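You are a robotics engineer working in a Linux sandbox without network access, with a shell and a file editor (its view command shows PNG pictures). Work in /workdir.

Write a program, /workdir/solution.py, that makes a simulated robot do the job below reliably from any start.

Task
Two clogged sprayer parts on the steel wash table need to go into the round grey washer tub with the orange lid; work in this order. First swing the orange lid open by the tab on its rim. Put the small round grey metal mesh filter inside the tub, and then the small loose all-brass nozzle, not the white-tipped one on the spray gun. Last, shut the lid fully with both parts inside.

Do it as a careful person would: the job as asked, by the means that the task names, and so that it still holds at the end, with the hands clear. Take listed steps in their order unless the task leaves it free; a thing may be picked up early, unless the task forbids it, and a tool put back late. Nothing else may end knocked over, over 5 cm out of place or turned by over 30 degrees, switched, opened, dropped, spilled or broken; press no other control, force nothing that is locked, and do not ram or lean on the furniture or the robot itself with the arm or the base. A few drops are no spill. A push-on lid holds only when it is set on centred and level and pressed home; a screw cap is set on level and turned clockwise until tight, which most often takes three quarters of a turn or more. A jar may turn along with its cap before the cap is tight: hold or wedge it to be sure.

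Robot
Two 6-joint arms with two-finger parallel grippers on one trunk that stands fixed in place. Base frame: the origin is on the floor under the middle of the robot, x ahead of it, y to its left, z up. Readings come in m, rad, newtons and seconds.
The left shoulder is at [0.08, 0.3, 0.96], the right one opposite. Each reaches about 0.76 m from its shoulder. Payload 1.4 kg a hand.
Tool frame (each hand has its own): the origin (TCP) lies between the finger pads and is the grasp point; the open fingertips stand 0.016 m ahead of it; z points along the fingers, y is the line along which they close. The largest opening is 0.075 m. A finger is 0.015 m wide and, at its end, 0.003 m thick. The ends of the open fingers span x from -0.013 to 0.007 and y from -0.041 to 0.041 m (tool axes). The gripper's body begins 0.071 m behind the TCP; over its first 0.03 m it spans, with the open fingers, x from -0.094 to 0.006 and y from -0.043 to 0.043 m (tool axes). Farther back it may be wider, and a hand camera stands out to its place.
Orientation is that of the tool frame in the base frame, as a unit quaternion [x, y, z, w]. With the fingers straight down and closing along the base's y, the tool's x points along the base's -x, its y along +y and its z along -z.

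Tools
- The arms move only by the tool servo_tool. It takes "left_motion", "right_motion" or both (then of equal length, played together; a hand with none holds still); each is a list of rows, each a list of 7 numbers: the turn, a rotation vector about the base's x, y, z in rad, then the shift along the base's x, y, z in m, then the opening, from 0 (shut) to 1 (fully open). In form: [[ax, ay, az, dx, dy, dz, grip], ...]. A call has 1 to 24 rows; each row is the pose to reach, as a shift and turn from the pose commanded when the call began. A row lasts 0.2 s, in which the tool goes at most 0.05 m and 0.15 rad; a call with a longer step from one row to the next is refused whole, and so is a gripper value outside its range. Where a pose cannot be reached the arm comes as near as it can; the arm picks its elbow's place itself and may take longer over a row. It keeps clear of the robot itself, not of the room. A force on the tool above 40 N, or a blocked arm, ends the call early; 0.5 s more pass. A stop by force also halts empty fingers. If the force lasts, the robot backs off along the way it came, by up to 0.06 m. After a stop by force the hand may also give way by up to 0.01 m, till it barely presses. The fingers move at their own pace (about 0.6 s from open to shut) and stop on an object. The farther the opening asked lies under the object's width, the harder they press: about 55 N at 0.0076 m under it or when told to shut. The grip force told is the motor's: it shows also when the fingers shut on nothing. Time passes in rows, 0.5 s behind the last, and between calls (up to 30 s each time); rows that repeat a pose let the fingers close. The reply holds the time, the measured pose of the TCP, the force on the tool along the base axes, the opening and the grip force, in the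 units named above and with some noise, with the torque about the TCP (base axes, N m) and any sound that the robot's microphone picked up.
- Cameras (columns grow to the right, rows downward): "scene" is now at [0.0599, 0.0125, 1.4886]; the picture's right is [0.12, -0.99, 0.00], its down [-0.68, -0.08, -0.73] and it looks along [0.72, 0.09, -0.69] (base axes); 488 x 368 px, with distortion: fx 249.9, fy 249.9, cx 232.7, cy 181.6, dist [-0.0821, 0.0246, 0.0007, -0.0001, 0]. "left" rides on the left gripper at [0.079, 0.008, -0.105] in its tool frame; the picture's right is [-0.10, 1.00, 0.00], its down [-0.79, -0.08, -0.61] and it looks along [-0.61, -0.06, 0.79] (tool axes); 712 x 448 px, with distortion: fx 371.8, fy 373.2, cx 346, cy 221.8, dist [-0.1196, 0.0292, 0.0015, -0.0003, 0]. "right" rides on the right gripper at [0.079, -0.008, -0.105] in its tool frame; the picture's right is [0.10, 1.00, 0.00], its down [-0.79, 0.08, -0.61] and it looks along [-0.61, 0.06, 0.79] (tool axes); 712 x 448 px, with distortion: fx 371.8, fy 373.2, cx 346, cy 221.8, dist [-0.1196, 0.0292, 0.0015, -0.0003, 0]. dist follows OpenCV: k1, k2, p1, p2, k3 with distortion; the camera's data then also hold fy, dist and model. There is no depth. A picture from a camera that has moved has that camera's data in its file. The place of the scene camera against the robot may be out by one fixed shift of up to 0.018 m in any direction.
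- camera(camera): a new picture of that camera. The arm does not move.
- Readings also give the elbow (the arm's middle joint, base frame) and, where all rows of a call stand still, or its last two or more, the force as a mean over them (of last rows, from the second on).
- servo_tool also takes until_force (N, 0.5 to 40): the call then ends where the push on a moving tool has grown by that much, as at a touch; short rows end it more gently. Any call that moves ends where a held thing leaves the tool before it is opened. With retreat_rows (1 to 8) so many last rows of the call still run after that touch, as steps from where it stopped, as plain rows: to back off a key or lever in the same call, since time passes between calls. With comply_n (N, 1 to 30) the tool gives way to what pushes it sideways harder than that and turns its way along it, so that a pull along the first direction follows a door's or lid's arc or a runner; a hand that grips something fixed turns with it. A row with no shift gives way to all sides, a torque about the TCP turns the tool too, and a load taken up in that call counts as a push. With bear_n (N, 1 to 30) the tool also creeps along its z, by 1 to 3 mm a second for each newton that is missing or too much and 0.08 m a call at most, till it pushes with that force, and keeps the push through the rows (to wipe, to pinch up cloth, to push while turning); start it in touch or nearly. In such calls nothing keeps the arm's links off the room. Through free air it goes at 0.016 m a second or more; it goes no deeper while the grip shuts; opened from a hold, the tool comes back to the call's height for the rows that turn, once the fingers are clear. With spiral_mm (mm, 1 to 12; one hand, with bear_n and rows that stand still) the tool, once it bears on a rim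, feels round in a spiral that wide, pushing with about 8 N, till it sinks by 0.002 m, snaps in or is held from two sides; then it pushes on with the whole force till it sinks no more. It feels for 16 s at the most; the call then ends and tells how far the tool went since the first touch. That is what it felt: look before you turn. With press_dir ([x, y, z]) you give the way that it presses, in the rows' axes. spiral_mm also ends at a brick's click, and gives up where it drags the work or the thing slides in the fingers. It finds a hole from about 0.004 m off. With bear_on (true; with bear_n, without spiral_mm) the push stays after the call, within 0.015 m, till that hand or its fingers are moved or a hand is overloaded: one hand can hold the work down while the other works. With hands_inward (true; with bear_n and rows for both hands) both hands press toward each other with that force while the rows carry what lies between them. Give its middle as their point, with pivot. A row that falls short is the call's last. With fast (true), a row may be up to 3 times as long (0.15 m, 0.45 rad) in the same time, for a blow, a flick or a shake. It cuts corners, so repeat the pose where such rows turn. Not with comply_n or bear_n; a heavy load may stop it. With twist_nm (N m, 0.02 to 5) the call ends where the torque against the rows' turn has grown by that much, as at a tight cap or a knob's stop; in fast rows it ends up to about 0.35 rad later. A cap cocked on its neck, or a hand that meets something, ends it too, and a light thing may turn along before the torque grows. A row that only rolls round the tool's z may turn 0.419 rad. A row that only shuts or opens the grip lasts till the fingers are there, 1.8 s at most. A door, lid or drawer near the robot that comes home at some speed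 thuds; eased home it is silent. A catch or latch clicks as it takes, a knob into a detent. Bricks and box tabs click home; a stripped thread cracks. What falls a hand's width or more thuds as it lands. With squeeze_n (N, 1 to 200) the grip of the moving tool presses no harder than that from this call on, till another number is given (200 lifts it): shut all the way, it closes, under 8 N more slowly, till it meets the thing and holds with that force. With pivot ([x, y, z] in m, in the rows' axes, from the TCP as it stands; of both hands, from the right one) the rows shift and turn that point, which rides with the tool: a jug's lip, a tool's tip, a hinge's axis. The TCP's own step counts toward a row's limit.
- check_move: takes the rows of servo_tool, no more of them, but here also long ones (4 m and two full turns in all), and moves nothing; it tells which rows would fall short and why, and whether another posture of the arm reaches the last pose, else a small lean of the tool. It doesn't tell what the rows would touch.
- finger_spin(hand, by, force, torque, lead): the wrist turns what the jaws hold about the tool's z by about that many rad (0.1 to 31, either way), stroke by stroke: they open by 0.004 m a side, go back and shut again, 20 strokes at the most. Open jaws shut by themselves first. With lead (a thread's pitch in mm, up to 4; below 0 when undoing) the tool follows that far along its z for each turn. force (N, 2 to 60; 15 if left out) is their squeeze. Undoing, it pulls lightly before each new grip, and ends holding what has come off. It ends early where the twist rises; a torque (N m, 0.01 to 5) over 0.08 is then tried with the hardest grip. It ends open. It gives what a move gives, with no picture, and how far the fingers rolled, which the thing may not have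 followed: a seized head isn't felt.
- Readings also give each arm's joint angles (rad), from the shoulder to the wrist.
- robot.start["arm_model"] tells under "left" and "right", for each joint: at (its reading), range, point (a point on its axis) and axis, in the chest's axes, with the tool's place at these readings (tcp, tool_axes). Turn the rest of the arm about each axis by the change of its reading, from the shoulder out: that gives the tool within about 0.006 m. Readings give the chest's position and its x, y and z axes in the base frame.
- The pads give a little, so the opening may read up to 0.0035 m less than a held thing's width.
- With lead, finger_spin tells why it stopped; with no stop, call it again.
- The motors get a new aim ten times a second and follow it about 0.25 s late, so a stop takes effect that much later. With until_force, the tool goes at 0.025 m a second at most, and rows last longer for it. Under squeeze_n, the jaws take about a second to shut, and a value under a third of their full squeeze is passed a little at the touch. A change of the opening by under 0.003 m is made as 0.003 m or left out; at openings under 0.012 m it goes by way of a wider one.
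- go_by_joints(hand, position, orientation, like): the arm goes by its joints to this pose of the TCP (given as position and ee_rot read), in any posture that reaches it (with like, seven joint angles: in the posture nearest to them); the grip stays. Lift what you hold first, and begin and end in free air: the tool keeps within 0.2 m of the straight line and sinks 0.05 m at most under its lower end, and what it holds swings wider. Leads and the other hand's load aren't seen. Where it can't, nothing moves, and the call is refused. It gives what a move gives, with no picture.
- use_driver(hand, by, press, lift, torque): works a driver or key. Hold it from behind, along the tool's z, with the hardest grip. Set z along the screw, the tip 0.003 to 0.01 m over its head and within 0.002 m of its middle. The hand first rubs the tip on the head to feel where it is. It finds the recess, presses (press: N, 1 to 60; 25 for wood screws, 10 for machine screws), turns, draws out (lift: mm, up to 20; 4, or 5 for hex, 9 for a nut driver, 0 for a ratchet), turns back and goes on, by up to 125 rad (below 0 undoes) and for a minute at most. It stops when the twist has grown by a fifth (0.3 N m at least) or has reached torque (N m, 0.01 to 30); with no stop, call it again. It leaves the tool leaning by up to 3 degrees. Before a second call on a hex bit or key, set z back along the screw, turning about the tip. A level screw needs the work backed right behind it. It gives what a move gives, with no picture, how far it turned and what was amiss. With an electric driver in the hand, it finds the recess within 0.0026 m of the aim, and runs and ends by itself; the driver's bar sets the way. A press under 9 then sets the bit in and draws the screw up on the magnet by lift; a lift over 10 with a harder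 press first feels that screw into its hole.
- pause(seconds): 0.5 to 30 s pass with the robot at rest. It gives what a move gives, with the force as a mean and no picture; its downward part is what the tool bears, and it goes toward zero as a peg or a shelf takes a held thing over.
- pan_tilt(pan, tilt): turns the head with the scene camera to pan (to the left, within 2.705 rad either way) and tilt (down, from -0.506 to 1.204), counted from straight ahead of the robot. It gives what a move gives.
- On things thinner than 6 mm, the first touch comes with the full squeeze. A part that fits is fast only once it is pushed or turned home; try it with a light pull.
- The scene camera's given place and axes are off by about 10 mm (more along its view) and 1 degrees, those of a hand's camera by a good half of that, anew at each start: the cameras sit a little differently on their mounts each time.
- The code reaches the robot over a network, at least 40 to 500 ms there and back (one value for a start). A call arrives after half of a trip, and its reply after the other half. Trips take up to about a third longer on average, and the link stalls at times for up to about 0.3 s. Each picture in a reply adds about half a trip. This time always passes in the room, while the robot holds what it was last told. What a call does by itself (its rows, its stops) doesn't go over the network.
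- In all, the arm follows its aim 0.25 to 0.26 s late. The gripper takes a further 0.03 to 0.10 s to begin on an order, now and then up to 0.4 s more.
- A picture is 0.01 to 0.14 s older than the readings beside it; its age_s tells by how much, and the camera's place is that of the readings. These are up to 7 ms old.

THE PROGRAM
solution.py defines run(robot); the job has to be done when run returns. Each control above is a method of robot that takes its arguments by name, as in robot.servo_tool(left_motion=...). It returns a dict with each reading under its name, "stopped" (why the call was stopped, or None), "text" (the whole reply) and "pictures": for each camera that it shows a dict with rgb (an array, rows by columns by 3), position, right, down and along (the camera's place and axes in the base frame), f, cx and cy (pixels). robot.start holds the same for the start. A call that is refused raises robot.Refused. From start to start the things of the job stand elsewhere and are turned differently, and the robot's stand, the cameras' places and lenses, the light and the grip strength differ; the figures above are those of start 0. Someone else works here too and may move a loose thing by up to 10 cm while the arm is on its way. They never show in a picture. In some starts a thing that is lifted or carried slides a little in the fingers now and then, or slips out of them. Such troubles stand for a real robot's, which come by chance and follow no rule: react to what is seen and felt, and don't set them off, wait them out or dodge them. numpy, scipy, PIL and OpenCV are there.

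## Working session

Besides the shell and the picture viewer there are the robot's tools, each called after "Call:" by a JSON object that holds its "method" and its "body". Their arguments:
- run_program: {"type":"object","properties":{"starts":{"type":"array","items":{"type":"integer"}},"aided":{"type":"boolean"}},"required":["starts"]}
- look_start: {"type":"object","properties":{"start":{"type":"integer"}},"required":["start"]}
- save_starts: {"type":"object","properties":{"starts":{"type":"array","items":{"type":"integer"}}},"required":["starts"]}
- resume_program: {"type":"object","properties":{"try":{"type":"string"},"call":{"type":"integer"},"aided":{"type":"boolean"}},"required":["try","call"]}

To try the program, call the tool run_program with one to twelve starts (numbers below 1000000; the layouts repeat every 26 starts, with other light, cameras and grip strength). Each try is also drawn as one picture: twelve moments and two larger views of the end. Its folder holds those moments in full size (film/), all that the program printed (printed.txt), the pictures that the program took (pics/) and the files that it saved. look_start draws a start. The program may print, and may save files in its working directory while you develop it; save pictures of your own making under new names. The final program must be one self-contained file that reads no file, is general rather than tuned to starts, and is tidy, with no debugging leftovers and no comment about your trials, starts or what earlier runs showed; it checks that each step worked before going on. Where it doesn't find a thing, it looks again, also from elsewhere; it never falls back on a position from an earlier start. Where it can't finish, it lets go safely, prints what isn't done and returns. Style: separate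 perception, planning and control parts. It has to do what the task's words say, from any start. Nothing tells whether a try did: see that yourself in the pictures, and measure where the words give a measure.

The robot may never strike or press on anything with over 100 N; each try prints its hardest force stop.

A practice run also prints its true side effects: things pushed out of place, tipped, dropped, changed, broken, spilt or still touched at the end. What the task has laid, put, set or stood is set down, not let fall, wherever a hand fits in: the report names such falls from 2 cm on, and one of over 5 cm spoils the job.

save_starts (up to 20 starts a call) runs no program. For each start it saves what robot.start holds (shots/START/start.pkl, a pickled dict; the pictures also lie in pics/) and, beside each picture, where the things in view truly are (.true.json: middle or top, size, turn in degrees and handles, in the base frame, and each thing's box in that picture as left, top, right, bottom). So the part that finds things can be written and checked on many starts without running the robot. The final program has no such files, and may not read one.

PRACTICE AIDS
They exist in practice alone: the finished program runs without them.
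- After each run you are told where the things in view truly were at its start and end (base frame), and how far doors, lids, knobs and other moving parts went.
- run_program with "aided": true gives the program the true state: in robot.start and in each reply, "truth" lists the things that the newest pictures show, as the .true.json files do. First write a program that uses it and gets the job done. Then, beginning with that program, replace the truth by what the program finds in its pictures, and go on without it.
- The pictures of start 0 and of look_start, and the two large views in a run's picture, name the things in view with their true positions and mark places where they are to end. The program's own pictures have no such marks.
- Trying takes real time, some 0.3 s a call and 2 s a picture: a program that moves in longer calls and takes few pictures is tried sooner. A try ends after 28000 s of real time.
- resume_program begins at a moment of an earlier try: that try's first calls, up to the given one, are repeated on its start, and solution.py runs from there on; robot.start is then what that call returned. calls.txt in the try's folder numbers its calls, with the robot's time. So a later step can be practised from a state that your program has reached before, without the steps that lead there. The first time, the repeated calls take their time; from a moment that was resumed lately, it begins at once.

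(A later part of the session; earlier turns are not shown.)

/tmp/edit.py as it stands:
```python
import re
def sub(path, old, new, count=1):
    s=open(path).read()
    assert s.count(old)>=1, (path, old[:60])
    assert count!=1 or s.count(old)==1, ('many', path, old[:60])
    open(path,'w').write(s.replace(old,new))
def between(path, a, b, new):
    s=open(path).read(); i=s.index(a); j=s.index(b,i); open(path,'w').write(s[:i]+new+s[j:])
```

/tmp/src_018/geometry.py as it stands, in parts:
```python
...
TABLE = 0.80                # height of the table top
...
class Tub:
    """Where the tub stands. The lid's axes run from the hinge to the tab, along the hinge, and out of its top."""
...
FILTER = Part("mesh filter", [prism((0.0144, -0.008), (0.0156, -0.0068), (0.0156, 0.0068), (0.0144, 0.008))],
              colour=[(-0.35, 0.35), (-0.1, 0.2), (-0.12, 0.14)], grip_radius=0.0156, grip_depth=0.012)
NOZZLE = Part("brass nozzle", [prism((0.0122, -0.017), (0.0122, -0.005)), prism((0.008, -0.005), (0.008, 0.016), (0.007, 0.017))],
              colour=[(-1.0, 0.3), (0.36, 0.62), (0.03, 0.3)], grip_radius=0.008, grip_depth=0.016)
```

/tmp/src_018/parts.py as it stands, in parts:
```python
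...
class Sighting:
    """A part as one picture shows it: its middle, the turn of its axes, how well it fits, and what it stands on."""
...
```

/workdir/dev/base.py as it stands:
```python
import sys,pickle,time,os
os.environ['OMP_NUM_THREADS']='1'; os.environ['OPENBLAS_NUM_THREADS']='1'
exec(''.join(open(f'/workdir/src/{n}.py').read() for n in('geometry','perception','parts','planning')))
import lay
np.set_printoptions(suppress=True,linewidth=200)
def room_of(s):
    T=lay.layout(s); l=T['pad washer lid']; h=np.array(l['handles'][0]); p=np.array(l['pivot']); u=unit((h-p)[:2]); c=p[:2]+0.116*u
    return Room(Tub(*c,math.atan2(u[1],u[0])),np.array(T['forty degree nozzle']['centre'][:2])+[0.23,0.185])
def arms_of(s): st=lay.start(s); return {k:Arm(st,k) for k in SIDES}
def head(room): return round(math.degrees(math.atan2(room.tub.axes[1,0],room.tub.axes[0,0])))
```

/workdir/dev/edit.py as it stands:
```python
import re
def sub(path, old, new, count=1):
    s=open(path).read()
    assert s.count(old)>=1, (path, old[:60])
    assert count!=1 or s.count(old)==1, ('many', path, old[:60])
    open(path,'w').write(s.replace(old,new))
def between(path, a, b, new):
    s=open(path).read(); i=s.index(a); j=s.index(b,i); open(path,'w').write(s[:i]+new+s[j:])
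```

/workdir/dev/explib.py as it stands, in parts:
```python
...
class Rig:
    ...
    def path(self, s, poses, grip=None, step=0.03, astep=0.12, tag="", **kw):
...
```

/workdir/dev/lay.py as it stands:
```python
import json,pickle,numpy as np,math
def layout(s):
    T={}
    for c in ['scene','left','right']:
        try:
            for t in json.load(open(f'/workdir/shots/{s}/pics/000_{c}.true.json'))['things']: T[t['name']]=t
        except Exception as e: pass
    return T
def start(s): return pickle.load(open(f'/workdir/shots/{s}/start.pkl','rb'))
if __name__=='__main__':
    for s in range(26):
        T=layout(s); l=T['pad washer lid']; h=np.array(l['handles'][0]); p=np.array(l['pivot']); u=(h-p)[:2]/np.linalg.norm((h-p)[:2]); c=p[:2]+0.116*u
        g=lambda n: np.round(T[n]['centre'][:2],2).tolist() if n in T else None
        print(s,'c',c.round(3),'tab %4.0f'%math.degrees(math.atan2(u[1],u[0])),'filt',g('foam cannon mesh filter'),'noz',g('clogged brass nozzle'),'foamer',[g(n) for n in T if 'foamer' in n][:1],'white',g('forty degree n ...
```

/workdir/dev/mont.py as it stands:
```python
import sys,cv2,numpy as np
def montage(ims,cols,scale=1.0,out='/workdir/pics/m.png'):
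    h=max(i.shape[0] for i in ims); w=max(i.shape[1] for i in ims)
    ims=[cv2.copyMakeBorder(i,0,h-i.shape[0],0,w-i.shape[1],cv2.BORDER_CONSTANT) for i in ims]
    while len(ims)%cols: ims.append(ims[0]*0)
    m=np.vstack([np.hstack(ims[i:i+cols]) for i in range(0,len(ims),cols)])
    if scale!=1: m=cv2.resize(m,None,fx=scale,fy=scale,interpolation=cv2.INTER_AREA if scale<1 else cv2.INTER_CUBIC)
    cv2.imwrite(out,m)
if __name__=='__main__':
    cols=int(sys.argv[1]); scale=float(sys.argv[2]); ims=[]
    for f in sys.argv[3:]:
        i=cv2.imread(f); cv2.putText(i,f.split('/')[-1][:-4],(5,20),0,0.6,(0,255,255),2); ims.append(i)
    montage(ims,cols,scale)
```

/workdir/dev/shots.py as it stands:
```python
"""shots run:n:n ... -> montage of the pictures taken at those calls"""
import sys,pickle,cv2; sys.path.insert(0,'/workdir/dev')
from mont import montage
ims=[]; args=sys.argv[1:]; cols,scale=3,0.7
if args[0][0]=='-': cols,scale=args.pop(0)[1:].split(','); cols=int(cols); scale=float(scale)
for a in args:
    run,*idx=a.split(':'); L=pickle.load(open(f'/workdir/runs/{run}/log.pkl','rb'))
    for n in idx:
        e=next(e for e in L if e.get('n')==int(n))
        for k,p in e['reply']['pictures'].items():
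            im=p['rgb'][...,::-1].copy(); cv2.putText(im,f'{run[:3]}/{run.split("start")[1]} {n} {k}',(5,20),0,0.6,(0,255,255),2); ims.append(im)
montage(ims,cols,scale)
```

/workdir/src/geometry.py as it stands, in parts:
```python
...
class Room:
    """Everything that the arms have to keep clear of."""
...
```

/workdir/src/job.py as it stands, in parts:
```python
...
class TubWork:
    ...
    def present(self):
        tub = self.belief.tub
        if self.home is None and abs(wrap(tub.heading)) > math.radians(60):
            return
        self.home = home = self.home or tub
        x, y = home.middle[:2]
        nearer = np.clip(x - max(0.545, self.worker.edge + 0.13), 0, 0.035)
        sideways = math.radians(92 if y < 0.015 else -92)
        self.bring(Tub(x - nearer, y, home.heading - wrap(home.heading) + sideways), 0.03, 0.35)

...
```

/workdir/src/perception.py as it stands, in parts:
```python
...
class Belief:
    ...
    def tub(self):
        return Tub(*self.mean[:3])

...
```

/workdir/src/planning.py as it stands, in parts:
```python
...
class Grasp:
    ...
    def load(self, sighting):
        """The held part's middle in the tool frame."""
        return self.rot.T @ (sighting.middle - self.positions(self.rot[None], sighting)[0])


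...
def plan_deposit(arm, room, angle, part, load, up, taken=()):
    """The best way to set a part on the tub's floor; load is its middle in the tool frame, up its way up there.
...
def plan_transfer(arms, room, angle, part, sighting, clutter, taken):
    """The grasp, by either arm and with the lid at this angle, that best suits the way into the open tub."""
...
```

```bash
cd /workdir && cat src/parts.py && cat > /tmp/t.py <<'EOF'
import sys; sys.path.insert(0,'/workdir/dev')
from base import *
from multiprocessing import Pool
REL={19:([0.004,-0.211],[-0.068,0.164]),12:([-0.098,-0.207],[-0.06,0.2])}
def f(a):
    s,h=a; T=lay.layout(s)
    r=room_of(s); arms=arms_of(s); home=r.tub; x,y=home.middle[:2]; edge=r.foamer[0]-0.45
    nearer=np.clip(x-max(0.545,edge+0.13),0,0.035); sg=1 if y<0.015 else -1
    room=Room(Tub(x-nearer,y,math.radians(sg*h)),r.foamer); out=[]
    for k,(part,n) in enumerate(((FILTER,'foam cannon mesh filter'),(NOZZLE,'clogged brass nozzle'))):
        c=np.r_[home.middle[:2]+REL[s][k],0.8+part.height/2] if s in REL else np.array(T[n]['centre'])
        si=Sighting(c,np.eye(3),1,TABLE); g=plan_transfer(arms,room,room.tub.wide,part,si,np.zeros((0,3)),[])
        d=g and plan_deposit(g.arm,room,room.tub.wide,part,g.load(si),g.rot[2],[])
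        out.append(g and '%s g%.1f d%.1f'%(g.arm.side[0],g.cost,d.cost))
    return '%d h%d %s'%(s,h,out)
with Pool(2) as p: print('\n'.join(p.map(f,[(s,h) for s in (1,2,4,8,12,19) for h in (55,65,75,85)])))
EOF
time python3 /tmp/t.py
```

```text
CELL = 0.04
CELL_SPOTS = box_grid([CELL / 2, CELL / 2, 0], [21, 21, 1])


class Sighting:
    """A part as one picture shows it: its middle, the turn of its axes, how well it fits, and what it stands on."""

    def __init__(self, middle, stance, score, floor):
        self.middle, self.stance, self.score, self.floor = middle, stance, score, floor


class PartFinder:
    """Lays a part's silhouette on a picture: it has a dark rim, its own colour inside, and smooth ground round it."""

    POINTS = 36

    def __init__(self, camera, part, blockers):
        self.camera, self.part = camera, part
        r, g, b = np.moveaxis(np.log(camera.picture["rgb"].astype(np.float32) + 12), -1, 0)
        covered = np.zeros(r.shape, np.float32)
        depths = (blockers[:, :3] - camera.place) @ camera.axes[:, 2]
        for (u, v), radius, depth in zip(camera.pixels(blockers[:, :3]), blockers[:, 3], depths):
            if depth > 0.02:
                cv2.circle(covered, (int(u), int(v)), int(radius * camera.focal[0] / depth), 1.0, -1)
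        covered = cv2.morphologyEx(covered, cv2.MORPH_CLOSE, np.ones((11, 11), np.uint8))
        self.layers = np.dstack([(r + g + b) / 3, (r + g) / 2 - b, r - g, covered])
        self.blurred = {}

    def silhouette(self, middle, stance):
        """Points along the silhouette, as pixels from the middle's, and their outward normals."""
        centre = self.camera.pixels(middle)
        pieces = [self.camera.pixels(piece @ stance.T + middle) - centre for piece in self.part.pieces]
        zoom = 60 / max(np.abs(piece).max() for piece in pieces)
        mask = np.zeros((129, 129), np.uint8)
        for piece in pieces:
            cv2.fillConvexPoly(mask, cv2.convexHull(np.round(piece * zoom + 64).astype(np.int32)), 1)
        rim = max(cv2.findContours(mask, cv2.RETR_EXTERNAL, cv2.CHAIN_APPROX_NONE)[0], key=len)[:, 0] - 64.0
        marks = np.arange(self.POINTS) * len(rim) // self.POINTS
        along = unit(rim[(marks + 4) % len(rim)] - rim[marks - 4])
        return rim[marks] / zoom, along[:, ::-1] * [-1, 1]

    def scores(self, centres, rim, normals, reach, floor):
        """The fit, up to about 1, of a silhouette at these pixels; the rim is probed reach pixels to each side."""
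        blur = round(reach * 1.6) / 4
        if blur not in self.blurred:
            self.blurred[blur] = cv2.GaussianBlur(self.layers, (0, 0), blur)
        probes = np.vstack([rim + k * reach * normals for k in (-1, 0, 1, 2.2)] + [0.4 * rim])
        values = cv2.remap(self.blurred[blur], (centres[:, None] + probes).astype(np.float32), None,
                           cv2.INTER_LINEAR, borderValue=(0, 0, 0, 1))
        inner, on, outer, ground, core = np.split(values, 5, axis=1)
        seen = np.maximum(inner[..., 3], ground[..., 3]) < 0.05

        def mean(x, scale):
            return np.sum(seen * x / (np.abs(x) + scale), 1) / np.maximum(seen.sum(1), 0.75 * self.POINTS)
        dark_rim = (inner + outer)[..., 0] / 2 - on[..., 0]
        if self.part.colour[1, 0] > 0:
            edge = mean(dark_rim + (inner - outer)[..., 1], 0.09)
        else:
            edge = mean(dark_rim, 0.03) if floor == TABLE else mean((inner - outer)[..., 0], 0.12)
        rough = np.maximum(np.abs(ground - outer)[..., :2] - 0.08, 0).sum(-1)
        core[..., 0] = (core - ground)[..., 0].mean(1, keepdims=True)
        odd = np.maximum(self.part.colour[:, 0] - core[..., :3], 0) + np.maximum(core[..., :3] - self.part.colour[:, 1], 0)
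        return edge - 0.5 * mean(rough, 0.2) - mean(odd @ [floor == TABLE, 1, 1], 0.15)

    def size(self, middle):
        """The part's radius in pixels."""
        return self.part.radius * self.camera.focal[0] / ((middle - self.camera.place) @ self.camera.axes[:, 2])

    def shows(self, places):
        """Which places are in the picture with room for the part, and not behind a hand."""
        pixels = self.camera.pixels(places)
        covered = cv2.dilate(self.layers[..., 3], np.ones((35, 35), np.uint8))
        return self.camera.shows(pixels, 22) & (sample(covered, pixels) < 0.05)

    def search(self, cells, stances, hides, count=3):
        """The best sightings in square cells of a floor, leaving out the places that hides tells are hidden."""
        found = []
        for stance, cell in itertools.product(stances, cells[self.camera.shows(self.camera.pixels(cells), -30)]):
            middle = cell + self.part.half_height(stance) * UP
            size = self.size(middle)
            if 2.5 < size < 80:
                spots = middle + CELL_SPOTS
                scores = self.scores(self.camera.pixels(spots), *self.silhouette(middle, stance), max(1.3, 0.2 * size), cell[2])
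                found.append(Sighting(spots[np.argmax(scores)], stance, scores.max(), cell[2]))
        found = sorted(found, key=lambda sighting: -sighting.score)[:20 * count]
        found = [s for s in found if not hides(s.middle[None], self.camera.place)[0]][:3 * count]
        best = sorted(map(self.refine, found), key=lambda sighting: -sighting.score)
        return [s for k, s in enumerate(best) if all(np.linalg.norm(s.middle - o.middle) > 0.025 for o in best[:k])][:count]

    def refine(self, sighting):
        """Fits the place in the picture, and weighs the distance told by size against that told by the floor."""
        middle, stance, floor, eye = sighting.middle, sighting.stance, sighting.floor, self.camera.place
        size = self.size(middle)
        for reach, span, stretch in ((0.15, 0.2, 0.08), (0.08, 0.06, 0.025)):
            rim, normals = self.silhouette(middle, stance)
            centres = self.camera.pixels(middle) + box_grid([max(span * size, 0.7)] * 2, [13, 13])
            scales = 1 + np.linspace(-stretch, stretch, 9 if size > 10 else 1) * (size > 10)
            table = np.array([self.scores(centres, rim * scale - 0.6 * normals, normals, max(1.3, reach * size), floor)
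                              for scale in scales])
            k, j = np.unravel_index(np.argmax(table), table.shape)
            middle = eye + self.camera.rays(centres[j])[0] * np.linalg.norm(middle - eye) / scales[k]
        ray, by_size = unit(middle - eye), np.linalg.norm(middle - eye)
        by_floor = (floor + self.part.half_height(stance) - eye[2]) / min(ray[2], -0.05)
        distance = np.average([by_size, by_floor], weights=[(size / 0.7 / by_size) ** 2, (ray[2] / 0.004) ** 2])
        return Sighting(eye + distance * ray, stance, table.max() - self.part.unlikeliness(stance), floor)

    def clutter(self, sighting):
        """Places near a part where the picture shows sharp edges, which the bare steel has not."""
        layers = cv2.GaussianBlur(self.layers, (0, 0), 1.5)
        sharp = np.abs(layers - cv2.GaussianBlur(layers, (0, 0), 4))[..., :2].max(2) > 0.045
        places = sighting.middle * [1, 1, 0] + box_grid([0.08, 0.08, 0], [54, 54, 1]) + (sighting.floor + 0.01) * UP
        pixels = self.camera.pixels(places)
        apart = np.linalg.norm(pixels - self.camera.pixels(sighting.middle), axis=1) / self.size(sighting.middle)
        covered = sample(cv2.dilate(layers[..., 3], np.ones((17, 17), np.uint8)), pixels) > 0.05
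        return places[self.camera.shows(pixels) & (sample(sharp.astype(float), pixels) > 0.5) & ~covered & (apart > 2)]


def cells_round(middle, radius, floor):
    """Middles of the search cells that cover a disc."""
    count = int(radius / CELL + 0.5)
    cells = box_grid([count * CELL, count * CELL, 0], [2 * count + 1, 2 * count + 1, 1])
    return cells[np.linalg.norm(cells, axis=1) < radius + CELL / 2] + np.r_[middle[:2], floor]


class Odds:
    """How likely a part is to be in each cell of the table and of the tub's floor."""

    def __init__(self, tub, edge):
        table = box_grid([4 * CELL, 14 * CELL, 0], [9, 29, 1]) + [edge + 4.5 * CELL, 0, TABLE]
        apart = np.linalg.norm((table - tub.middle)[:, :2], axis=1)
        in_tub = cells_round(tub.middle, 0.07, TUB_FLOOR)
        self.cells = np.vstack([table[apart > 0.11], in_tub])
        self.weights = np.r_[np.exp(-(apart[apart > 0.11] / 0.3) ** 2), np.full(len(in_tub), 0.1)]

    def nearness(self, place, spread):
        return np.exp(-0.5 * np.sum((self.cells - place)[:, :2] ** 2, 1) / spread ** 2)

    def expect(self, place, spread):
        self.weights += 20 * self.nearness(place, spread)

    def favour(self, sighting):
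        self.weights *= 1 + 60 * max(sighting.score - 0.25, 0) * self.nearness(sighting.middle, CELL / 2)

    def rule_out(self, seen):
        """Takes in a fruitless look at the likeliest cell, which showed these cells."""
        self.weights[np.argmax(self.weights)] *= 0.3
        self.weights[seen] *= 0.05


def find_table_edge(camera):
    """How far ahead the table begins: the last line across the picture that is sharp all along."""
    light = cv2.GaussianBlur(np.log(camera.picture["rgb"].astype(np.float32).mean(2) + 12), (0, 0), 0.8)
    ahead = np.arange(0.22, 0.55, 0.002)
    x, y = np.meshgrid(ahead, np.linspace(-0.4, 0.4, 81), indexing="ij")
    profile = sample(light, camera.pixels(np.stack([x, y, 0 * x + TABLE], -1)))
    step = np.median(profile[3:] - profile[:-3], 1)
    return float(ahead[np.nonzero(step >= 0.6 * step.max())[0][-1]])


def find_foamer(camera):
    """Where the pump bottle behind the tub stands, by its green collar and the green cap above it."""
    r, g, b = np.moveaxis(camera.picture["rgb"].astype(np.float32) + 12, -1, 0)
    green = cv2.GaussianBlur(np.clip(np.log(g / np.maximum(r, b)) / 0.25, 0, 1), (0, 0), 2.5)
    places = box_grid([0.25, 0.4], [101, 161]) + [0.85, 0]
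    collar, cap = (sample(green, camera.pixels(np.c_[places, np.full(len(places), z)] + [dx, 0, 0]))
                   for dx, z in ((-0.02, 1.003), (0.0, 1.122)))
    score = collar * cap
    return np.average(places, 0, score ** 4) if score.max() > 0.1 else None
1 h55 ['r g0.1 d0.9', 'l g1.4 d3.0']
1 h65 ['r g0.1 d0.8', 'l g1.1 d0.6']
1 h75 ['r g0.1 d0.8', 'l g0.2 d0.3']
1 h85 ['r g0.1 d0.5', 'l g0.1 d0.2']
2 h55 ['r g0.1 d0.6', 'l g5.6 d4.2']
2 h65 ['r g0.1 d0.6', 'l g5.2 d0.8']
2 h75 ['r g0.1 d0.6', 'l g4.5 d0.3']
2 h85 ['r g0.1 d0.4', 'l g3.1 d1.1']
4 h55 ['r g0.1 d3.0', 'l g0.0 d0.3']
4 h65 ['r g0.1 d1.8', 'l g0.0 d0.2']
4 h75 ['r g0.1 d1.3', 'l g0.0 d0.4']
4 h85 ['r g0.1 d1.0', 'l g0.0 d0.2']
8 h55 ['r g0.1 d2.2', 'l g4.0 d1.0']
8 h65 ['r g0.1 d1.9', 'l g3.7 d0.7']
8 h75 ['r g0.1 d1.5', None]
8 h85 ['r g0.1 d1.3', 'l g4.1 d0.3']
12 h55 ['r g0.1 d7.1', 'l g0.0 d0.1']
12 h65 ['r g0.1 d3.8', 'l g0.0 d0.1']
12 h75 ['r g0.1 d2.8', 'l g0.0 d0.1']
12 h85 ['r g0.2 d2.9', 'l g0.0 d0.1']
19 h55 ['r g0.1 d1.2', None]
19 h65 ['r g0.1 d0.8', 'l g4.2 d3.6']
19 h75 ['r g0.1 d0.9', 'l g5.0 d0.9']
19 h85 ['r g0.1 d0.7', 'l g4.1 d0.5']
real	1m0.792s
user	1m46.679s
sys	0m8.872s
```

```bash
cd /workdir && cat > /tmp/e.py <<'EOF'
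import sys; sys.path.insert(0,'/workdir/dev')
from edit import *
P='/workdir/src/job.py'
sub(P,'math.radians(92 if y < 0.015 else -92)','math.radians(79 if y < 0.015 else -79)')
sub(P,'+ sideways), 0.03, 0.35)','+ sideways), 0.03, 0.25)')
EOF
python3 /tmp/e.py; dev/build.sh dev/wrap.py
```

```text
(no output)
```

Call:
{"method": "run_program", "body": {"starts": [19,23,24,25,30,34], "aided": true}}

```text
start 19: the program ran to its end; ended at 455 s after 269 calls; force stops 0; side effects: none; picture: runs/019_start19/film.png
truly, at the start (base frame, m): pad washer lid middle [0.586, 0.038, 0.917], turned to -0.0 degrees (shut 0.0, open 95.0); pad washer middle [0.579, 0.038, 0.855], turned 89.0 degrees; wash sponge middle [0.5, -0.38, 0.817]; air blow gun middle [0.6, 0.402, 0.812], turned 61.0 degrees; air blow gun trigger middle [0.562, 0.395, 0.812], turned to -0.0 degrees (shut 0.0, open 18.0); forty degree nozzle middle [0.64, -0.185, 0.816], turned 90.0 degrees; spray gun trigger middle [0.584, -0.518, 0.816], turned to -0.0 degrees (shut 0.0, open 18.0); pad washer crank middle [0.582, 0.075, 0.945], turned to -0.0 degrees (shut 0.0, open 360.0); spray gun middle [0.577, -0.395, 0.816], turned 86.0 degrees
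truly, at the end (base frame, m): pad washer lid middle [0.587, 0.026, 0.917], turned to -0.0 degrees (shut 0.0, open 95.0); pad washer middle [0.579, 0.026, 0.855], turned 87.0 degrees; wash sponge middle [0.5, -0.38, 0.817]; air blow gun middle [0.6, 0.402, 0.812], turned 61.0 degrees; air blow gun trigger middle [0.562, 0.395, 0.812], turned to -0.0 degrees (shut 0.0, open 18.0); spray gun trigger middle [0.584, -0.518, 0.816], turned to -0.0 degrees (shut 0.0, open 18.0); spray gun middle [0.577, -0.395, 0.816], turned 86.0 degrees; pad washer crank middle [0.585, 0.062, 0.945], turned to -1.3 degrees (shut 0.0, open 360.0); forty degree nozzle middle [0.64, -0.185, 0.816], turned 90.0 degrees
truly, parts that move: pad washer lid turns from 0 (shut) to 95 (open) degrees: -0 at the start, -0 to 91.6 on the way, -0 at the end; air blow gun trigger turns from 0 (shut) to 18 (open) degrees: -0 at the start, -0 to -0 on the way, -0 at the end; spray gun trigger turns from 0 (shut) to 18 (open) degrees: -0 at the start, -0 to -0 on the way, -0 at the end; pad washer crank turns from 0 (shut) to 360 (open) degrees: -0 at the start, -1.8 to 0.1 on the way, -1.3 at the end; foamer vent button slides from 0 (shut) to 3 (open) mm: -0 at the start, -0 to -0 on the way, -0 at the end; foamer pump slides from 0 (shut) to 55 (open) mm: -0 at the start, -0 to -0 on the way, -0 at the end; foamer thumb trigger slides from 0 (shut) to 3 (open) mm: -0 at the start, -0 to -0 on the way, -0 at the end; blower trigger slides from 0 (shut) to 3 (open) mm: -0 at the start, -0 to -0 on the way, -0 at the end
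setback: the brass nozzle slid out of the fingers
setback: the brass nozzle is not where it was
Done: both parts are in the tub and the lid is shut.

start 23: the program ran to its end; ended at 294 s after 174 calls; force stops 1, the hardest at 40 N; side effects: none; picture: runs/019_start23/film.png
truly, at the start (base frame, m): pad washer lid middle [0.571, -0.054, 0.917], turned to -0.0 degrees (shut 0.0, open 95.0); foam cannon mesh filter middle [0.435, -0.324, 0.808], turned -3.0 degrees; pad washer middle [0.572, -0.047, 0.855], turned -7.0 degrees; clogged brass nozzle middle [0.552, 0.224, 0.817], turned -174.0 degrees; air blow gun middle [0.6, 0.352, 0.812], turned 61.0 degrees; wash sponge middle [0.5, -0.43, 0.817]; air blow gun trigger middle [0.562, 0.345, 0.812], turned to -0.0 degrees (shut 0.0, open 18.0); forty degree nozzle middle [0.64, -0.235, 0.816], turned 90.0 degrees; pad washer crank middle [0.608, -0.054, 0.945], turned to -0.0 degrees (shut 0.0, open 360.0); spray gun trigger middle [0.584, -0.568, 0.816], turned to -0.0 degrees (shut 0.0, open 18.0); spray gun middle [0.577, -0.445, 0.816], turned 86.0 degrees
truly, at the end (base frame, m): pad washer lid middle [0.571, -0.054, 0.917], turned to 0.0 degrees (shut 0.0, open 95.0); pad washer middle [0.572, -0.046, 0.855], turned -7.0 degrees; wash sponge middle [0.5, -0.43, 0.817]; air blow gun middle [0.6, 0.352, 0.812], turned 61.0 degrees; air blow gun trigger middle [0.562, 0.345, 0.812], turned to -0.0 degrees (shut 0.0, open 18.0); spray gun trigger middle [0.584, -0.568, 0.816], turned to -0.0 degrees (shut 0.0, open 18.0); spray gun middle [0.577, -0.445, 0.816], turned 86.0 degrees; forty degree nozzle middle [0.64, -0.235, 0.816], turned 90.0 degrees; pad washer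 crank middle [0.608, -0.053, 0.945], turned to 0.8 degrees (shut 0.0, open 360.0)
truly, parts that move: pad washer lid turns from 0 (shut) to 95 (open) degrees: -0 at the start, -0 to 90.3 on the way, 0 at the end; air blow gun trigger turns from 0 (shut) to 18 (open) degrees: -0 at the start, -0 to -0 on the way, -0 at the end; pad washer crank turns from 0 (shut) to 360 (open) degrees: -0 at the start, -0 to 1 on the way, 0.8 at the end; spray gun trigger turns from 0 (shut) to 18 (open) degrees: -0 at the start, -0 to -0 on the way, -0 at the end; foamer vent button slides from 0 (shut) to 3 (open) mm: -0 at the start, -0 to -0 on the way, -0 at the end; foamer pump slides from 0 (shut) to 55 (open) mm: -0 at the start, -0 to -0 on the way, -0 at the end; foamer thumb trigger slides from 0 (shut) to 3 (open) mm: -0 at the start, -0 to -0 on the way, -0 at the end; sprung scrubbing wheel slides from 0 (shut) to 24 (open) mm: -0 at the start, -0 to 16.9 on the way, 16.9 at the end
Done: both parts are in the tub and the lid is shut.

start 24: the program ran to its end; ended at 502 s after 247 calls; force stops 0; side effects: none; picture: runs/019_start24/film.png
truly, at the start (base frame, m): pad washer lid middle [0.55, 0.099, 0.917], turned to -0.0 degrees (shut 0.0, open 95.0); foam cannon mesh filter middle [0.389, -0.177, 0.808], turned 32.0 degrees; pad washer middle [0.549, 0.092, 0.855], turned 169.0 degrees; clogged brass nozzle middle [0.56, 0.305, 0.817], turned -177.0 degrees; wash sponge middle [0.45, -0.33, 0.817]; air blow gun middle [0.55, 0.452, 0.812], turned 61.0 degrees; air blow gun trigger middle [0.512, 0.445, 0.812], turned to -0.0 degrees (shut 0.0, open 18.0); spray gun trigger middle [0.534, -0.468, 0.816], turned to -0.0 degrees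 (shut 0.0, open 18.0); pad washer crank middle [0.513, 0.101, 0.945], turned to -0.0 degrees (shut 0.0, open 360.0); spray gun middle [0.527, -0.345, 0.816], turned 86.0 degrees; forty degree nozzle middle [0.59, -0.135, 0.816], turned 90.0 degrees; microfiber towel middle [0.825, 0.39, 0.803], its own corners [[0.911, 0.303, 0.801], [0.912, 0.31, 0.803], [0.907, 0.309, 0.804], [0.903, 0.307, 0.806]], 27% lying open
truly, at the end (base frame, m): pad washer lid middle [0.55, 0.099, 0.917], turned to 0.0 degrees (shut 0.0, open 95.0); pad washer middle [0.549, 0.092, 0.855], turned 169.0 degrees; wash sponge middle [0.45, -0.33, 0.817]; air blow gun middle [0.55, 0.452, 0.812], turned 61.0 degrees; air blow gun trigger middle [0.512, 0.445, 0.812], turned to -0.0 degrees (shut 0.0, open 18.0); spray gun trigger middle [0.534, -0.468, 0.816], turned to -0.0 degrees (shut 0.0, open 18.0); spray gun middle [0.527, -0.345, 0.816], turned 86.0 degrees; pad washer crank middle [0.513, 0.101, 0.945], turned to 1.1 degrees (shut 0.0, open 360.0); forty degree nozzle middle [0.59, -0.135, 0.816], turned 90.0 degrees; blower trigger middle [0.85, -0.395, 0.971], slid to -0.0 (shut 0.0, open 0.003)
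truly, parts that move: pad washer lid turns from 0 (shut) to 95 (open) degrees: -0 at the start, -0 to 94.5 on the way, 0 at the end; air blow gun trigger turns from 0 (shut) to 18 (open) degrees: -0 at the start, -0 to -0 on the way, -0 at the end; spray gun trigger turns from 0 (shut) to 18 (open) degrees: -0 at the start, -0 to -0 on the way, -0 at the end; pad washer crank turns from 0 (shut) to 360 (open) degrees: -0 at the start, -0 to 1.3 on the way, 1.1 at the end; blower trigger slides from 0 (shut) to 3 (open) mm: -0 at the start, -0 to -0 on the way, -0 at the end; foamer vent button slides from 0 (shut) to 3 (open) mm: -0 at the start, -0 to -0 on the way, -0 at the end; foamer pump slides from 0 (shut) to 55 (open) mm: -0 at the start, -0 to -0 on the way, -0 at the end; foamer thumb trigger slides from 0 (shut) to 3 (open) mm: -0 at the start, -0 to -0 on the way, -0 at the end
setback: the mesh filter is not where it was
setback: the mesh filter is not where it was
setback: the mesh filter is not where it was
setback: the mesh filter is not where it was
setback: the mesh filter is not where it was
setback: the mesh filter is not where it was
setback: the mesh filter is not where it was
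setback: the lid is not where it was
Done: both parts are in the tub and the lid is shut.

start 25: the program ran to its end; ended at 335 s after 179 calls; force stops 0; side effects: none; picture: runs/019_start25/film.png
truly, at the start (base frame, m): pad washer lid middle [0.535, -0.026, 0.917], turned to -0.0 degrees (shut 0.0, open 95.0); pad washer middle [0.542, -0.026, 0.855], turned -94.0 degrees; clogged brass nozzle middle [0.367, 0.152, 0.817], turned 139.0 degrees; air blow gun middle [0.5, 0.302, 0.812], turned 61.0 degrees; air blow gun trigger middle [0.462, 0.295, 0.812], turned to -0.0 degrees (shut 0.0, open 18.0); forty degree nozzle middle [0.54, -0.285, 0.816], turned 90.0 degrees; wash sponge middle [0.4, -0.48, 0.817]; pad washer crank middle [0.537, -0.063, 0.945], turned to -0.0 degrees (shut 0.0, open 360.0); spray gun middle [0.477, -0.495, 0.816], turned 86.0 degrees; microfiber towel middle [0.775, 0.24, 0.803], its own corners [[0.861, 0.153, 0.801], [0.862, 0.16, 0.803], [0.857, 0.159, 0.804], [0.853, 0.157, 0.806]], 27% lying open; pump foamer middle [0.762, -0.1, 0.907], turned -90.0 degrees; foamer head middle [0.77, -0.104, 0.992], turned -90.0 degrees; foamer thumb trigger middle [0.77, -0.14, 1.053], slid to -0.0 (shut 0.0, open 0.003)
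truly, at the end (base frame, m): pad washer lid middle [0.653, -0.034, 1.035], turned to 87.5 degrees (shut 0.0, open 95.0); pad washer middle [0.542, -0.026, 0.855], turned -94.0 degrees; wash sponge middle [0.4, -0.48, 0.817]; air blow gun trigger middle [0.462, 0.295, 0.812], turned to -0.0 degrees (shut 0.0, open 18.0); air blow gun middle [0.5, 0.302, 0.812], turned 61.0 degrees; forty degree nozzle middle [0.54, -0.285, 0.816], turned 90.0 degrees; spray gun trigger middle [0.484, -0.618, 0.816], turned to -0.0 degrees (shut 0.0, open 18.0); spray gun middle [0.477, -0.495, 0.816], turned 86.0 degrees; sprung scrubbing wheel middle [0.575, -0.029, 1.027], slid to -0.0 (shut 0.0, open 0.024); pad washer crank middle [0.679, -0.073, 1.031], turned to 0.5 degrees (shut 0.0, open 360.0); blower trigger middle [0.8, -0.545, 0.971], slid to -0.0 (shut 0.0, open 0.003); foamer thumb trigger middle [0.77, -0.14, 1.053], slid to -0.0 (shut 0.0, open 0.003); fifteen degree nozzle middle [0.855, -0.48, 1.075], turned 90.0 degrees; foamer head middle [0.77, -0.104, 0.992], turned -90.0 degrees
truly, parts that move: pad washer lid turns from 0 (shut) to 95 (open) degrees: -0 at the start, -0 to 87.5 on the way, 87.5 at the end; air blow gun trigger turns from 0 (shut) to 18 (open) degrees: -0 at the start, -0 to -0 on the way, -0 at the end; pad washer crank turns from 0 (shut) to 360 (open) degrees: -0 at the start, -0.1 to 0.5 on the way, 0.5 at the end; foamer thumb trigger slides from 0 (shut) to 3 (open) mm: -0 at the start, -0 to -0 on the way, -0 at the end; blower trigger slides from 0 (shut) to 3 (open) mm: -0 at the start, -0 to -0 on the way, -0 at the end; spray gun trigger turns from 0 (shut) to 18 (open) degrees: -0 at the start, -0 to -0 on the way, -0 at the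 end; foamer vent button slides from 0 (shut) to 3 (open) mm: -0 at the start, -0 to -0 on the way, -0 at the end; foamer pump slides from 0 (shut) to 55 (open) mm: -0 at the start, -0 to -0 on the way, -0 at the end
setback: the mesh filter is not where it was
setback: the mesh filter is not where it was
setback: the mesh filter is not where it was
setback: the mesh filter is not where it was
setback: the mesh filter is not where it was
setback: the mesh filter is not where it was
setback: the mesh filter is not where it was
setback: the mesh filter is not where it was
setback: the mesh filter is not where it was
Not done: put the mesh filter into the tub; put the brass nozzle into the tub; shut the lid; leave the tub as it stood (the mesh filter is not where it was).

start 30: the program ran to its end; ended at 405 s after 242 calls; force stops 0; side effects: none; picture: runs/019_start30/film.png
truly, at the start (base frame, m): pad washer lid middle [0.539, -0.078, 0.917], turned to -0.0 degrees (shut 0.0, open 95.0); foam cannon mesh filter middle [0.341, -0.372, 0.808], turned -169.0 degrees; pad washer middle [0.532, -0.078, 0.855], turned 91.0 degrees; clogged brass nozzle middle [0.492, 0.18, 0.817], turned -81.0 degrees; air blow gun middle [0.5, 0.302, 0.812], turned 61.0 degrees; air blow gun trigger middle [0.462, 0.295, 0.812], turned to -0.0 degrees (shut 0.0, open 18.0); forty degree nozzle middle [0.54, -0.285, 0.816], turned 90.0 degrees; wash sponge middle [0.4, -0.48, 0.817]; pad washer crank middle [0.533, -0.041, 0.945], turned to -0.0 degrees (shut 0.0, open 360.0); spray gun trigger middle [0.484, -0.618, 0.816], turned to -0.0 degrees (shut 0.0, open 18.0); spray gun middle [0.477, -0.495, 0.816], turned 86.0 degrees; microfiber towel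 middle [0.775, 0.24, 0.803], its own corners [[0.861, 0.153, 0.801], [0.862, 0.16, 0.803], [0.857, 0.159, 0.804], [0.853, 0.157, 0.806]], 27% lying open; pump foamer middle [0.762, -0.1, 0.907], turned -90.0 degrees; foamer head middle [0.77, -0.104, 0.992], turned -90.0 degrees
truly, at the end (base frame, m): pad washer lid middle [0.539, -0.07, 0.917], turned to 0.0 degrees (shut 0.0, open 95.0); foam cannon mesh filter middle [0.54, -0.072, 0.82], turned 126.0 degrees; pad washer middle [0.531, -0.071, 0.855], turned 95.0 degrees; clogged brass nozzle middle [0.574, -0.115, 0.829], turned 177.0 degrees; wash sponge middle [0.4, -0.48, 0.817]; air blow gun trigger middle [0.462, 0.296, 0.812], turned to -0.0 degrees (shut 0.0, open 18.0); air blow gun middle [0.5, 0.303, 0.812], turned 60.0 degrees; forty degree nozzle middle [0.54, -0.285, 0.816], turned 90.0 degrees; spray gun trigger middle [0.484, -0.618, 0.816], turned to -0.0 degrees (shut 0.0, open 18.0); spray gun middle [0.477, -0.495, 0.816], turned 86.0 degrees; pad washer crank middle [0.529, -0.034, 0.945], turned to 2.3 degrees (shut 0.0, open 360.0); sprung scrubbing wheel middle [0.533, -0.07, 0.856], slid to 0.0169 (shut 0.0, open 0.024); blower trigger middle [0.8, -0.545, 0.971], slid to -0.0 (shut 0.0, open 0.003); foamer thumb trigger middle [0.77, -0.14, 1.053], slid to -0.0 (shut 0.0, open 0.003); fifteen degree nozzle middle [0.855, -0.48, 1.075], turned 90.0 degrees; foamer head middle [0.77, -0.104, 0.992], turned -90.0 degrees
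truly, parts that move: pad washer lid turns from 0 (shut) to 95 (open) degrees: -0 at the start, -0 to 92.1 on the way, 0 at the end; air blow gun trigger turns from 0 (shut) to 18 (open) degrees: -0 at the start, -0 to -0 on the way, -0 at the end; pad washer crank turns from 0 (shut) to 360 (open) degrees: -0 at the start, -0 to 2.3 on the way, 2.3 at the end; spray gun trigger turns from 0 (shut) to 18 (open) degrees: -0 at the start, -0 to -0 on the way, -0 at the end; blower trigger slides from 0 (shut) to 3 (open) mm: -0 at the start, -0 to -0 on the way, -0 at the end; foamer thumb trigger slides from 0 (shut) to 3 (open) mm: -0 at the start, -0 to -0 on the way, -0 at the end; foamer pump slides from 0 (shut) to 55 (open) mm: -0 at the start, -0 to -0 on the way, -0 at the end; foamer vent button slides from 0 (shut) to 3 (open) mm: -0 at the start, -0 to -0 on the way, -0 at the end
setback: the brass nozzle slid out of the fingers
Done: both parts are in the tub and the lid is shut.

start 34: the program ran to its end; ended at 503 s after 298 calls; force stops 0; side effects: none; picture: runs/019_start34/film.png
truly, at the start (base frame, m): pad washer lid middle [0.498, 0.161, 0.917], turned to -0.0 degrees (shut 0.0, open 95.0); foam cannon mesh filter middle [0.48, -0.088, 0.808], turned 75.0 degrees; pad washer middle [0.491, 0.161, 0.855], turned 89.0 degrees; clogged brass nozzle middle [0.523, 0.336, 0.817], turned 96.0 degrees; wash sponge middle [0.45, -0.33, 0.817]; pad washer crank middle [0.494, 0.198, 0.945], turned to -0.0 degrees (shut 0.0, open 360.0); spray gun trigger middle [0.534, -0.468, 0.816], turned to -0.0 degrees (shut 0.0, open 18.0); air blow gun middle [0.55, 0.452, 0.812], turned 61.0 degrees; spray gun middle [0.527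, -0.345, 0.816], turned 86.0 degrees; forty degree nozzle middle [0.59, -0.135, 0.816], turned 90.0 degrees
truly, at the end (base frame, m): pad washer lid middle [0.493, 0.154, 0.917], turned to 0.0 degrees (shut 0.0, open 95.0); pad washer middle [0.485, 0.155, 0.855], turned 86.0 degrees; pad washer crank middle [0.489, 0.191, 0.945], turned to 1.2 degrees (shut 0.0, open 360.0); wash sponge middle [0.45, -0.33, 0.817]; air blow gun middle [0.55, 0.452, 0.812], turned 61.0 degrees; air blow gun trigger middle [0.512, 0.445, 0.812], turned to -0.0 degrees (shut 0.0, open 18.0); spray gun trigger middle [0.534, -0.468, 0.816], turned to -0.0 degrees (shut 0.0, open 18.0); spray gun middle [0.527, -0.345, 0.816], turned 86.0 degrees; forty degree nozzle middle [0.59, -0.135, 0.816], turned 90.0 degrees
truly, parts that move: pad washer lid turns from 0 (shut) to 95 (open) degrees: -0 at the start, -0 to 91.5 on the way, 0 at the end; pad washer crank turns from 0 (shut) to 360 (open) degrees: -0 at the start, -0.3 to 1.6 on the way, 1.2 at the end; spray gun trigger turns from 0 (shut) to 18 (open) degrees: -0 at the start, -0 to -0 on the way, -0 at the end; air blow gun trigger turns from 0 (shut) to 18 (open) degrees: -0 at the start, -0 to -0 on the way, -0 at the end; foamer vent button slides from 0 (shut) to 3 (open) mm: -0 at the start, -0 to -0 on the way, -0 at the end; foamer pump slides from 0 (shut) to 55 (open) mm: -0 at the start, -0 to -0 on the way, -0 at the end; foamer thumb trigger slides from 0 (shut) to 3 (open) mm: -0 at the start, -0 to -0 on the way, -0 at the end; sprung scrubbing wheel slides from 0 (shut) to 24 (open) mm: -0 at the start, -0 to 16.9 on the way, 16.9 at the end
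setback: the mesh filter is not where it was
setback: the lid was in the way of the brass nozzle
Done: both parts are in the tub and the lid is shut.
```

```bash
cd /workdir && for s in 25 24; do echo == $s; grep -vE " lid (scene|left|right) True|route|plan_stroke" runs/019_start$s/notes.txt | cut -c1-170 | head -48; done
```

```text
== 25
  6 see_furniture foamer [ 0.785 -0.113] edge 0.332 err [ 14.6 -12.6] (0s)
 17 see_furniture foamer [ 0.774 -0.104] edge 0.324 err [ 3.8 -4.1] (0s)
 31 flick right cost 0.2 height 0.075 (0s)
 36 flick right cost 0.2 height 0.095 (0s)
 61 look m scene 0.50 [0.567 0.576 0.808] next 0.40 MISS [(4, np.float64(0.37))] [0.498, -0.189, 0.808] (1s)
 64 look m right 0.77 [ 0.498 -0.197  0.81 ] next 0.23 err [-0.4 -8.2  2.1] tilt 0 (1s)
 64 plan_transfer right cost 0.9 up [-0.47  0.   -0.88] y [-0.97  0.23  0.  ] clutter 136 (3s)
 68 look m right 0.65 [ 0.498 -0.203  0.813] err [ -0.4 -13.6   4.8] tilt 0 (0s)
 73 look m right 0.23 [ 0.495 -0.202  0.812] err [ -2.6 -13.3   3.6] tilt 0 (0s)
 73 SETBACK the mesh filter is not where it was
 79 look m right 0.75 [ 0.499 -0.195  0.811] next 0.24 err [ 0.7 -6.   2.7] tilt 0 (1s)
 79 plan_transfer right cost 1.2 up [-0.53  0.   -0.85] y [-0.93  0.36  0.  ] clutter 254 (2s)
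 82 look m right 0.20 [ 0.506 -0.187  0.812] err [7.6 1.8 4. ] tilt 0 (0s)
 82 SETBACK the mesh filter is not where it was
 87 look m right 0.71 [ 0.496 -0.195  0.811] next 0.20 err [-2.  -6.   2.7] tilt 0 (1s)
 87 plan_transfer right cost 0.9 up [-0.47  0.   -0.88] y [-0.95  0.3   0.  ] clutter 295 (2s)
 90 look m right 0.58 [ 0.497 -0.204  0.813] err [ -0.9 -15.4   5.4] tilt 0 (0s)
 95 look m right 0.22 [ 0.495 -0.203  0.812] err [ -3.  -13.7   3.9] tilt 0 (0s)
 95 SETBACK the mesh filter is not where it was
101 look m right 0.72 [ 0.492 -0.198  0.811] next 0.18 err [-6.3 -9.2  3.2] tilt 0 (1s)
101 plan_transfer right cost 0.2 up [-0.47  0.   -0.88] y [-0.95  0.3   0.  ] clutter 248 (2s)
104 look m right 0.54 [ 0.497 -0.204  0.813] err [ -1.1 -15.4   4.6] tilt 0 (0s)
109 look m right 0.19 [ 0.495 -0.202  0.812] err [ -3.5 -13.1   3.7] tilt 0 (0s)
109 SETBACK the mesh filter is not where it was
115 look m right 0.77 [ 0.498 -0.199  0.81 ] next 0.19 err [ 0.  -9.5  2.4] tilt 0 (1s)
115 plan_transfer right cost 0.5 up [-0.47  0.   -0.88] y [-0.95  0.3   0.  ] clutter 157 (2s)
118 look m right 0.48 [ 0.497 -0.202  0.813] err [ -1.3 -12.8   5. ] tilt 0 (0s)
126 look m right 0.21 [ 0.495 -0.203  0.813] err [ -3.1 -13.6   4.5] tilt 0 (0s)
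126 SETBACK the mesh filter is not where it was
132 look m right 0.66 [ 0.503 -0.193  0.81 ] next 0.23 err [ 4.7 -4.3  1.7] tilt 0 (1s)
132 plan_transfer right cost 1.4 up [-0.53 -0.   -0.85] y [-0.95  0.3  -0.  ] clutter 89 (3s)
136 look m right 0.28 [ 0.505 -0.193  0.816] err [ 7.3 -3.8  7.9] tilt 0 (0s)
136 SETBACK the mesh filter is not where it was
141 look m right 0.71 [ 0.491 -0.2    0.811] next 0.38 err [ -7.  -10.5   3. ] tilt 0 (1s)
141 plan_transfer right cost 0.1 up [-0.47  0.   -0.88] y [-0.95  0.3   0.  ] clutter 355 (3s)
144 look m right 0.45 [ 0.497 -0.204  0.812] err [ -1.1 -14.9   4.4] tilt 0 (0s)
149 look m right 0.19 [ 0.494 -0.203  0.812] err [ -3.6 -14.1   4.1] tilt 0 (0s)
149 SETBACK the mesh filter is not where it was
155 look m right 0.73 [ 0.499 -0.197  0.81 ] next 0.43 err [ 0.8 -7.8  1.6] tilt 0 (1s)
155 plan_transfer right cost 0.9 up [-0.47  0.   -0.88] y [-0.95  0.3   0.  ] clutter 239 (2s)
158 look m right 0.56 [ 0.497 -0.204  0.813] err [ -0.7 -15.2   4.9] tilt 0 (0s)
163 look m right 0.23 [ 0.494 -0.203  0.812] err [ -3.5 -13.6   4.1] tilt 0 (0s)
163 SETBACK the mesh filter is not where it was
169 look m right 0.71 [ 0.492 -0.194  0.81 ] next 0.20 err [-5.7 -4.6  2.5] tilt 0 (1s)
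169 plan_transfer right cost 0.9 up [-0.47  0.   -0.88] y [-0.95  0.3   0.  ] clutter 215 (3s)
172 look m right 0.59 [ 0.497 -0.204  0.813] err [ -0.7 -14.7   4.6] tilt 0 (0s)
177 look m right 0.21 [ 0.495 -0.202  0.812] err [ -3.4 -13.    3.7] tilt 0 (0s)
177 SETBACK the mesh filter is not where it was
== 24
  6 see_furniture foamer [0.819 0.057] edge 0.366 err [-1.   7.4] (0s)
 17 see_furniture foamer [0.823 0.046] edge 0.370 err [ 2.8 -3.8] (0s)
 33 flick left cost 0.3 height 0.075 (0s)
 62 look m scene 0.50 [ 0.392 -0.176  0.808] next 0.48 err [3. 1. 0.] tilt 0 (1s)
 65 look m right 0.69 [ 0.393 -0.177  0.809] next 0.22 err [ 3.8 -0.3  0.8] tilt 0 (1s)
 65 plan_transfer left cost 5.0 up [-0.47  0.   -0.88] y [0.64 0.77 0.  ] clutter 422 (3s)
 65 plan_transfer left cost 5.0 up [-0.47  0.   -0.88] y [0.64 0.77 0.  ] clutter 422 (3s)
 69 MOVED foam cannon mesh filter [0.393, -0.182, 0.808] -> [0.422, -0.214, 0.808] tilt 0 from tub 0.333
 70 look m left 0.11 [ 0.403 -0.192  0.812] err [-19.1  22.3   3.6] tilt 0 (0s)
 70 SETBACK the mesh filter is not where it was
 76 look m right 0.76 [ 0.43  -0.226  0.81 ] next 0.32 err [-1.  -1.   2.2] tilt 0 (1s)
 76 plan_transfer left cost 6.5 up [-0.58  0.17 -0.8 ] y [0.97 0.18 0.17] clutter 419 (3s)
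 76 plan_transfer left cost 6.5 up [-0.58  0.17 -0.8 ] y [0.97 0.18 0.17] clutter 419 (3s)
 80 look m left 0.09 [ 0.431 -0.219  0.799] err [ 0.2  6.2 -9.5] tilt 0 (0s)
 80 SETBACK the mesh filter is not where it was
 86 look m right 0.80 [ 0.43  -0.229  0.81 ] next 0.27 err [-1.  -3.7  2.1] tilt 0 (1s)
 86 plan_transfer left cost 6.9 up [-0.58  0.17 -0.8 ] y [0.97 0.18 0.17] clutter 368 (3s)
 86 plan_transfer left cost 6.9 up [-0.58  0.17 -0.8 ] y [0.97 0.18 0.17] clutter 368 (3s)
 90 look m left 0.12 [ 0.43 -0.22  0.81] err [-0.8  5.1  2. ] tilt 0 (0s)
 90 SETBACK the mesh filter is not where it was
 95 look m right 0.84 [ 0.429 -0.225  0.811] next 0.21 err [-1.6  0.4  2.7] tilt 0 (1s)
 95 plan_transfer left cost 6.2 up [-0.58  0.17 -0.8 ] y [0.98 0.11 0.17] clutter 558 (4s)
 95 plan_transfer left cost 6.2 up [-0.58  0.17 -0.8 ] y [0.98 0.11 0.17] clutter 558 (3s)
 99 look m left 0.11 [ 0.431 -0.215  0.812] err [-0.5 10.3  4.3] tilt 0 (0s)
 99 SETBACK the mesh filter is not where it was
105 look m right 0.86 [ 0.428 -0.232  0.81 ] next 0.29 err [-2.7 -7.1  2.5] tilt 0 (1s)
105 plan_transfer left cost 6.9 up [-0.58  0.17 -0.8 ] y [0.97 0.18 0.17] clutter 505 (4s)
105 plan_transfer left cost 6.9 up [-0.58  0.17 -0.8 ] y [0.97 0.18 0.17] clutter 505 (4s)
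109 look m left 0.10 [ 0.432 -0.216  0.813] err [0.8 9.1 5. ] tilt 0 (0s)
109 SETBACK the mesh filter is not where it was
115 look m right 0.74 [ 0.429 -0.229  0.814] next 0.36 err [-2.1 -4.1  5.6] tilt 0 (1s)
115 plan_transfer left cost 4.7 up [-0.58  0.17 -0.8 ] y [0.97 0.18 0.17] clutter 292 (4s)
115 plan_transfer left cost 4.7 up [-0.58  0.17 -0.8 ] y [0.97 0.18 0.17] clutter 292 (4s)
119 look m left 0.17 [ 0.415 -0.262  0.802] MISS [] [0.431, -0.225, 0.808] (0s)
119 SETBACK the mesh filter is not where it was
124 look m right 0.80 [ 0.424 -0.234  0.809] next 0.23 err [-6.6 -8.6  0.9] tilt 0 (1s)
124 plan_transfer right cost 0.6 up [-0.41 -0.   -0.91] y [-1.    0.02 -0.  ] clutter 395 (4s)
128 look m right 0.80 [ 0.43  -0.228  0.81 ] err [-1.  -3.4  2. ] tilt 0 (0s)
133 look m right 0.23 [ 0.429 -0.222  0.814] err [-2.5  3.1  6.1] tilt 0 (0s)
133 SETBACK the mesh filter is not where it was
139 look m right 0.81 [ 0.431 -0.227  0.81 ] next 0.24 err [-0.2 -1.7  2. ] tilt 0 (1s)
139 plan_transfer right cost 0.5 up [-0.47  0.   -0.88] y [0.52 0.85 0.  ] clutter 487 (3s)
142 look m right 0.81 [ 0.428 -0.229  0.812] err [-2.6 -3.8  3.7] tilt 0 (0s)
147 look m right 0.80 [ 0.426 -0.229  0.81 ] err [-4.9 -3.7  1.9] tilt 0 (0s)
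153 set_grip right 0.000 -> 0.0306 tip z 0.8058 (0s)
155 held err [-3.9 -0.8  0.7] tilt 1
158    lid right None [] angle 91.8+-0.5 true [ 0.549  0.094 78.471 92.407] err [ 5.9 -2.5 -1.5]
169 settle miss 10.8 (0s)
```

```bash
cd /workdir && python3 dev/shots.py -3,0.7 019_start25:68:73:82 019_start24:80:90:128:133:142:147
```

```text
(no output)
```

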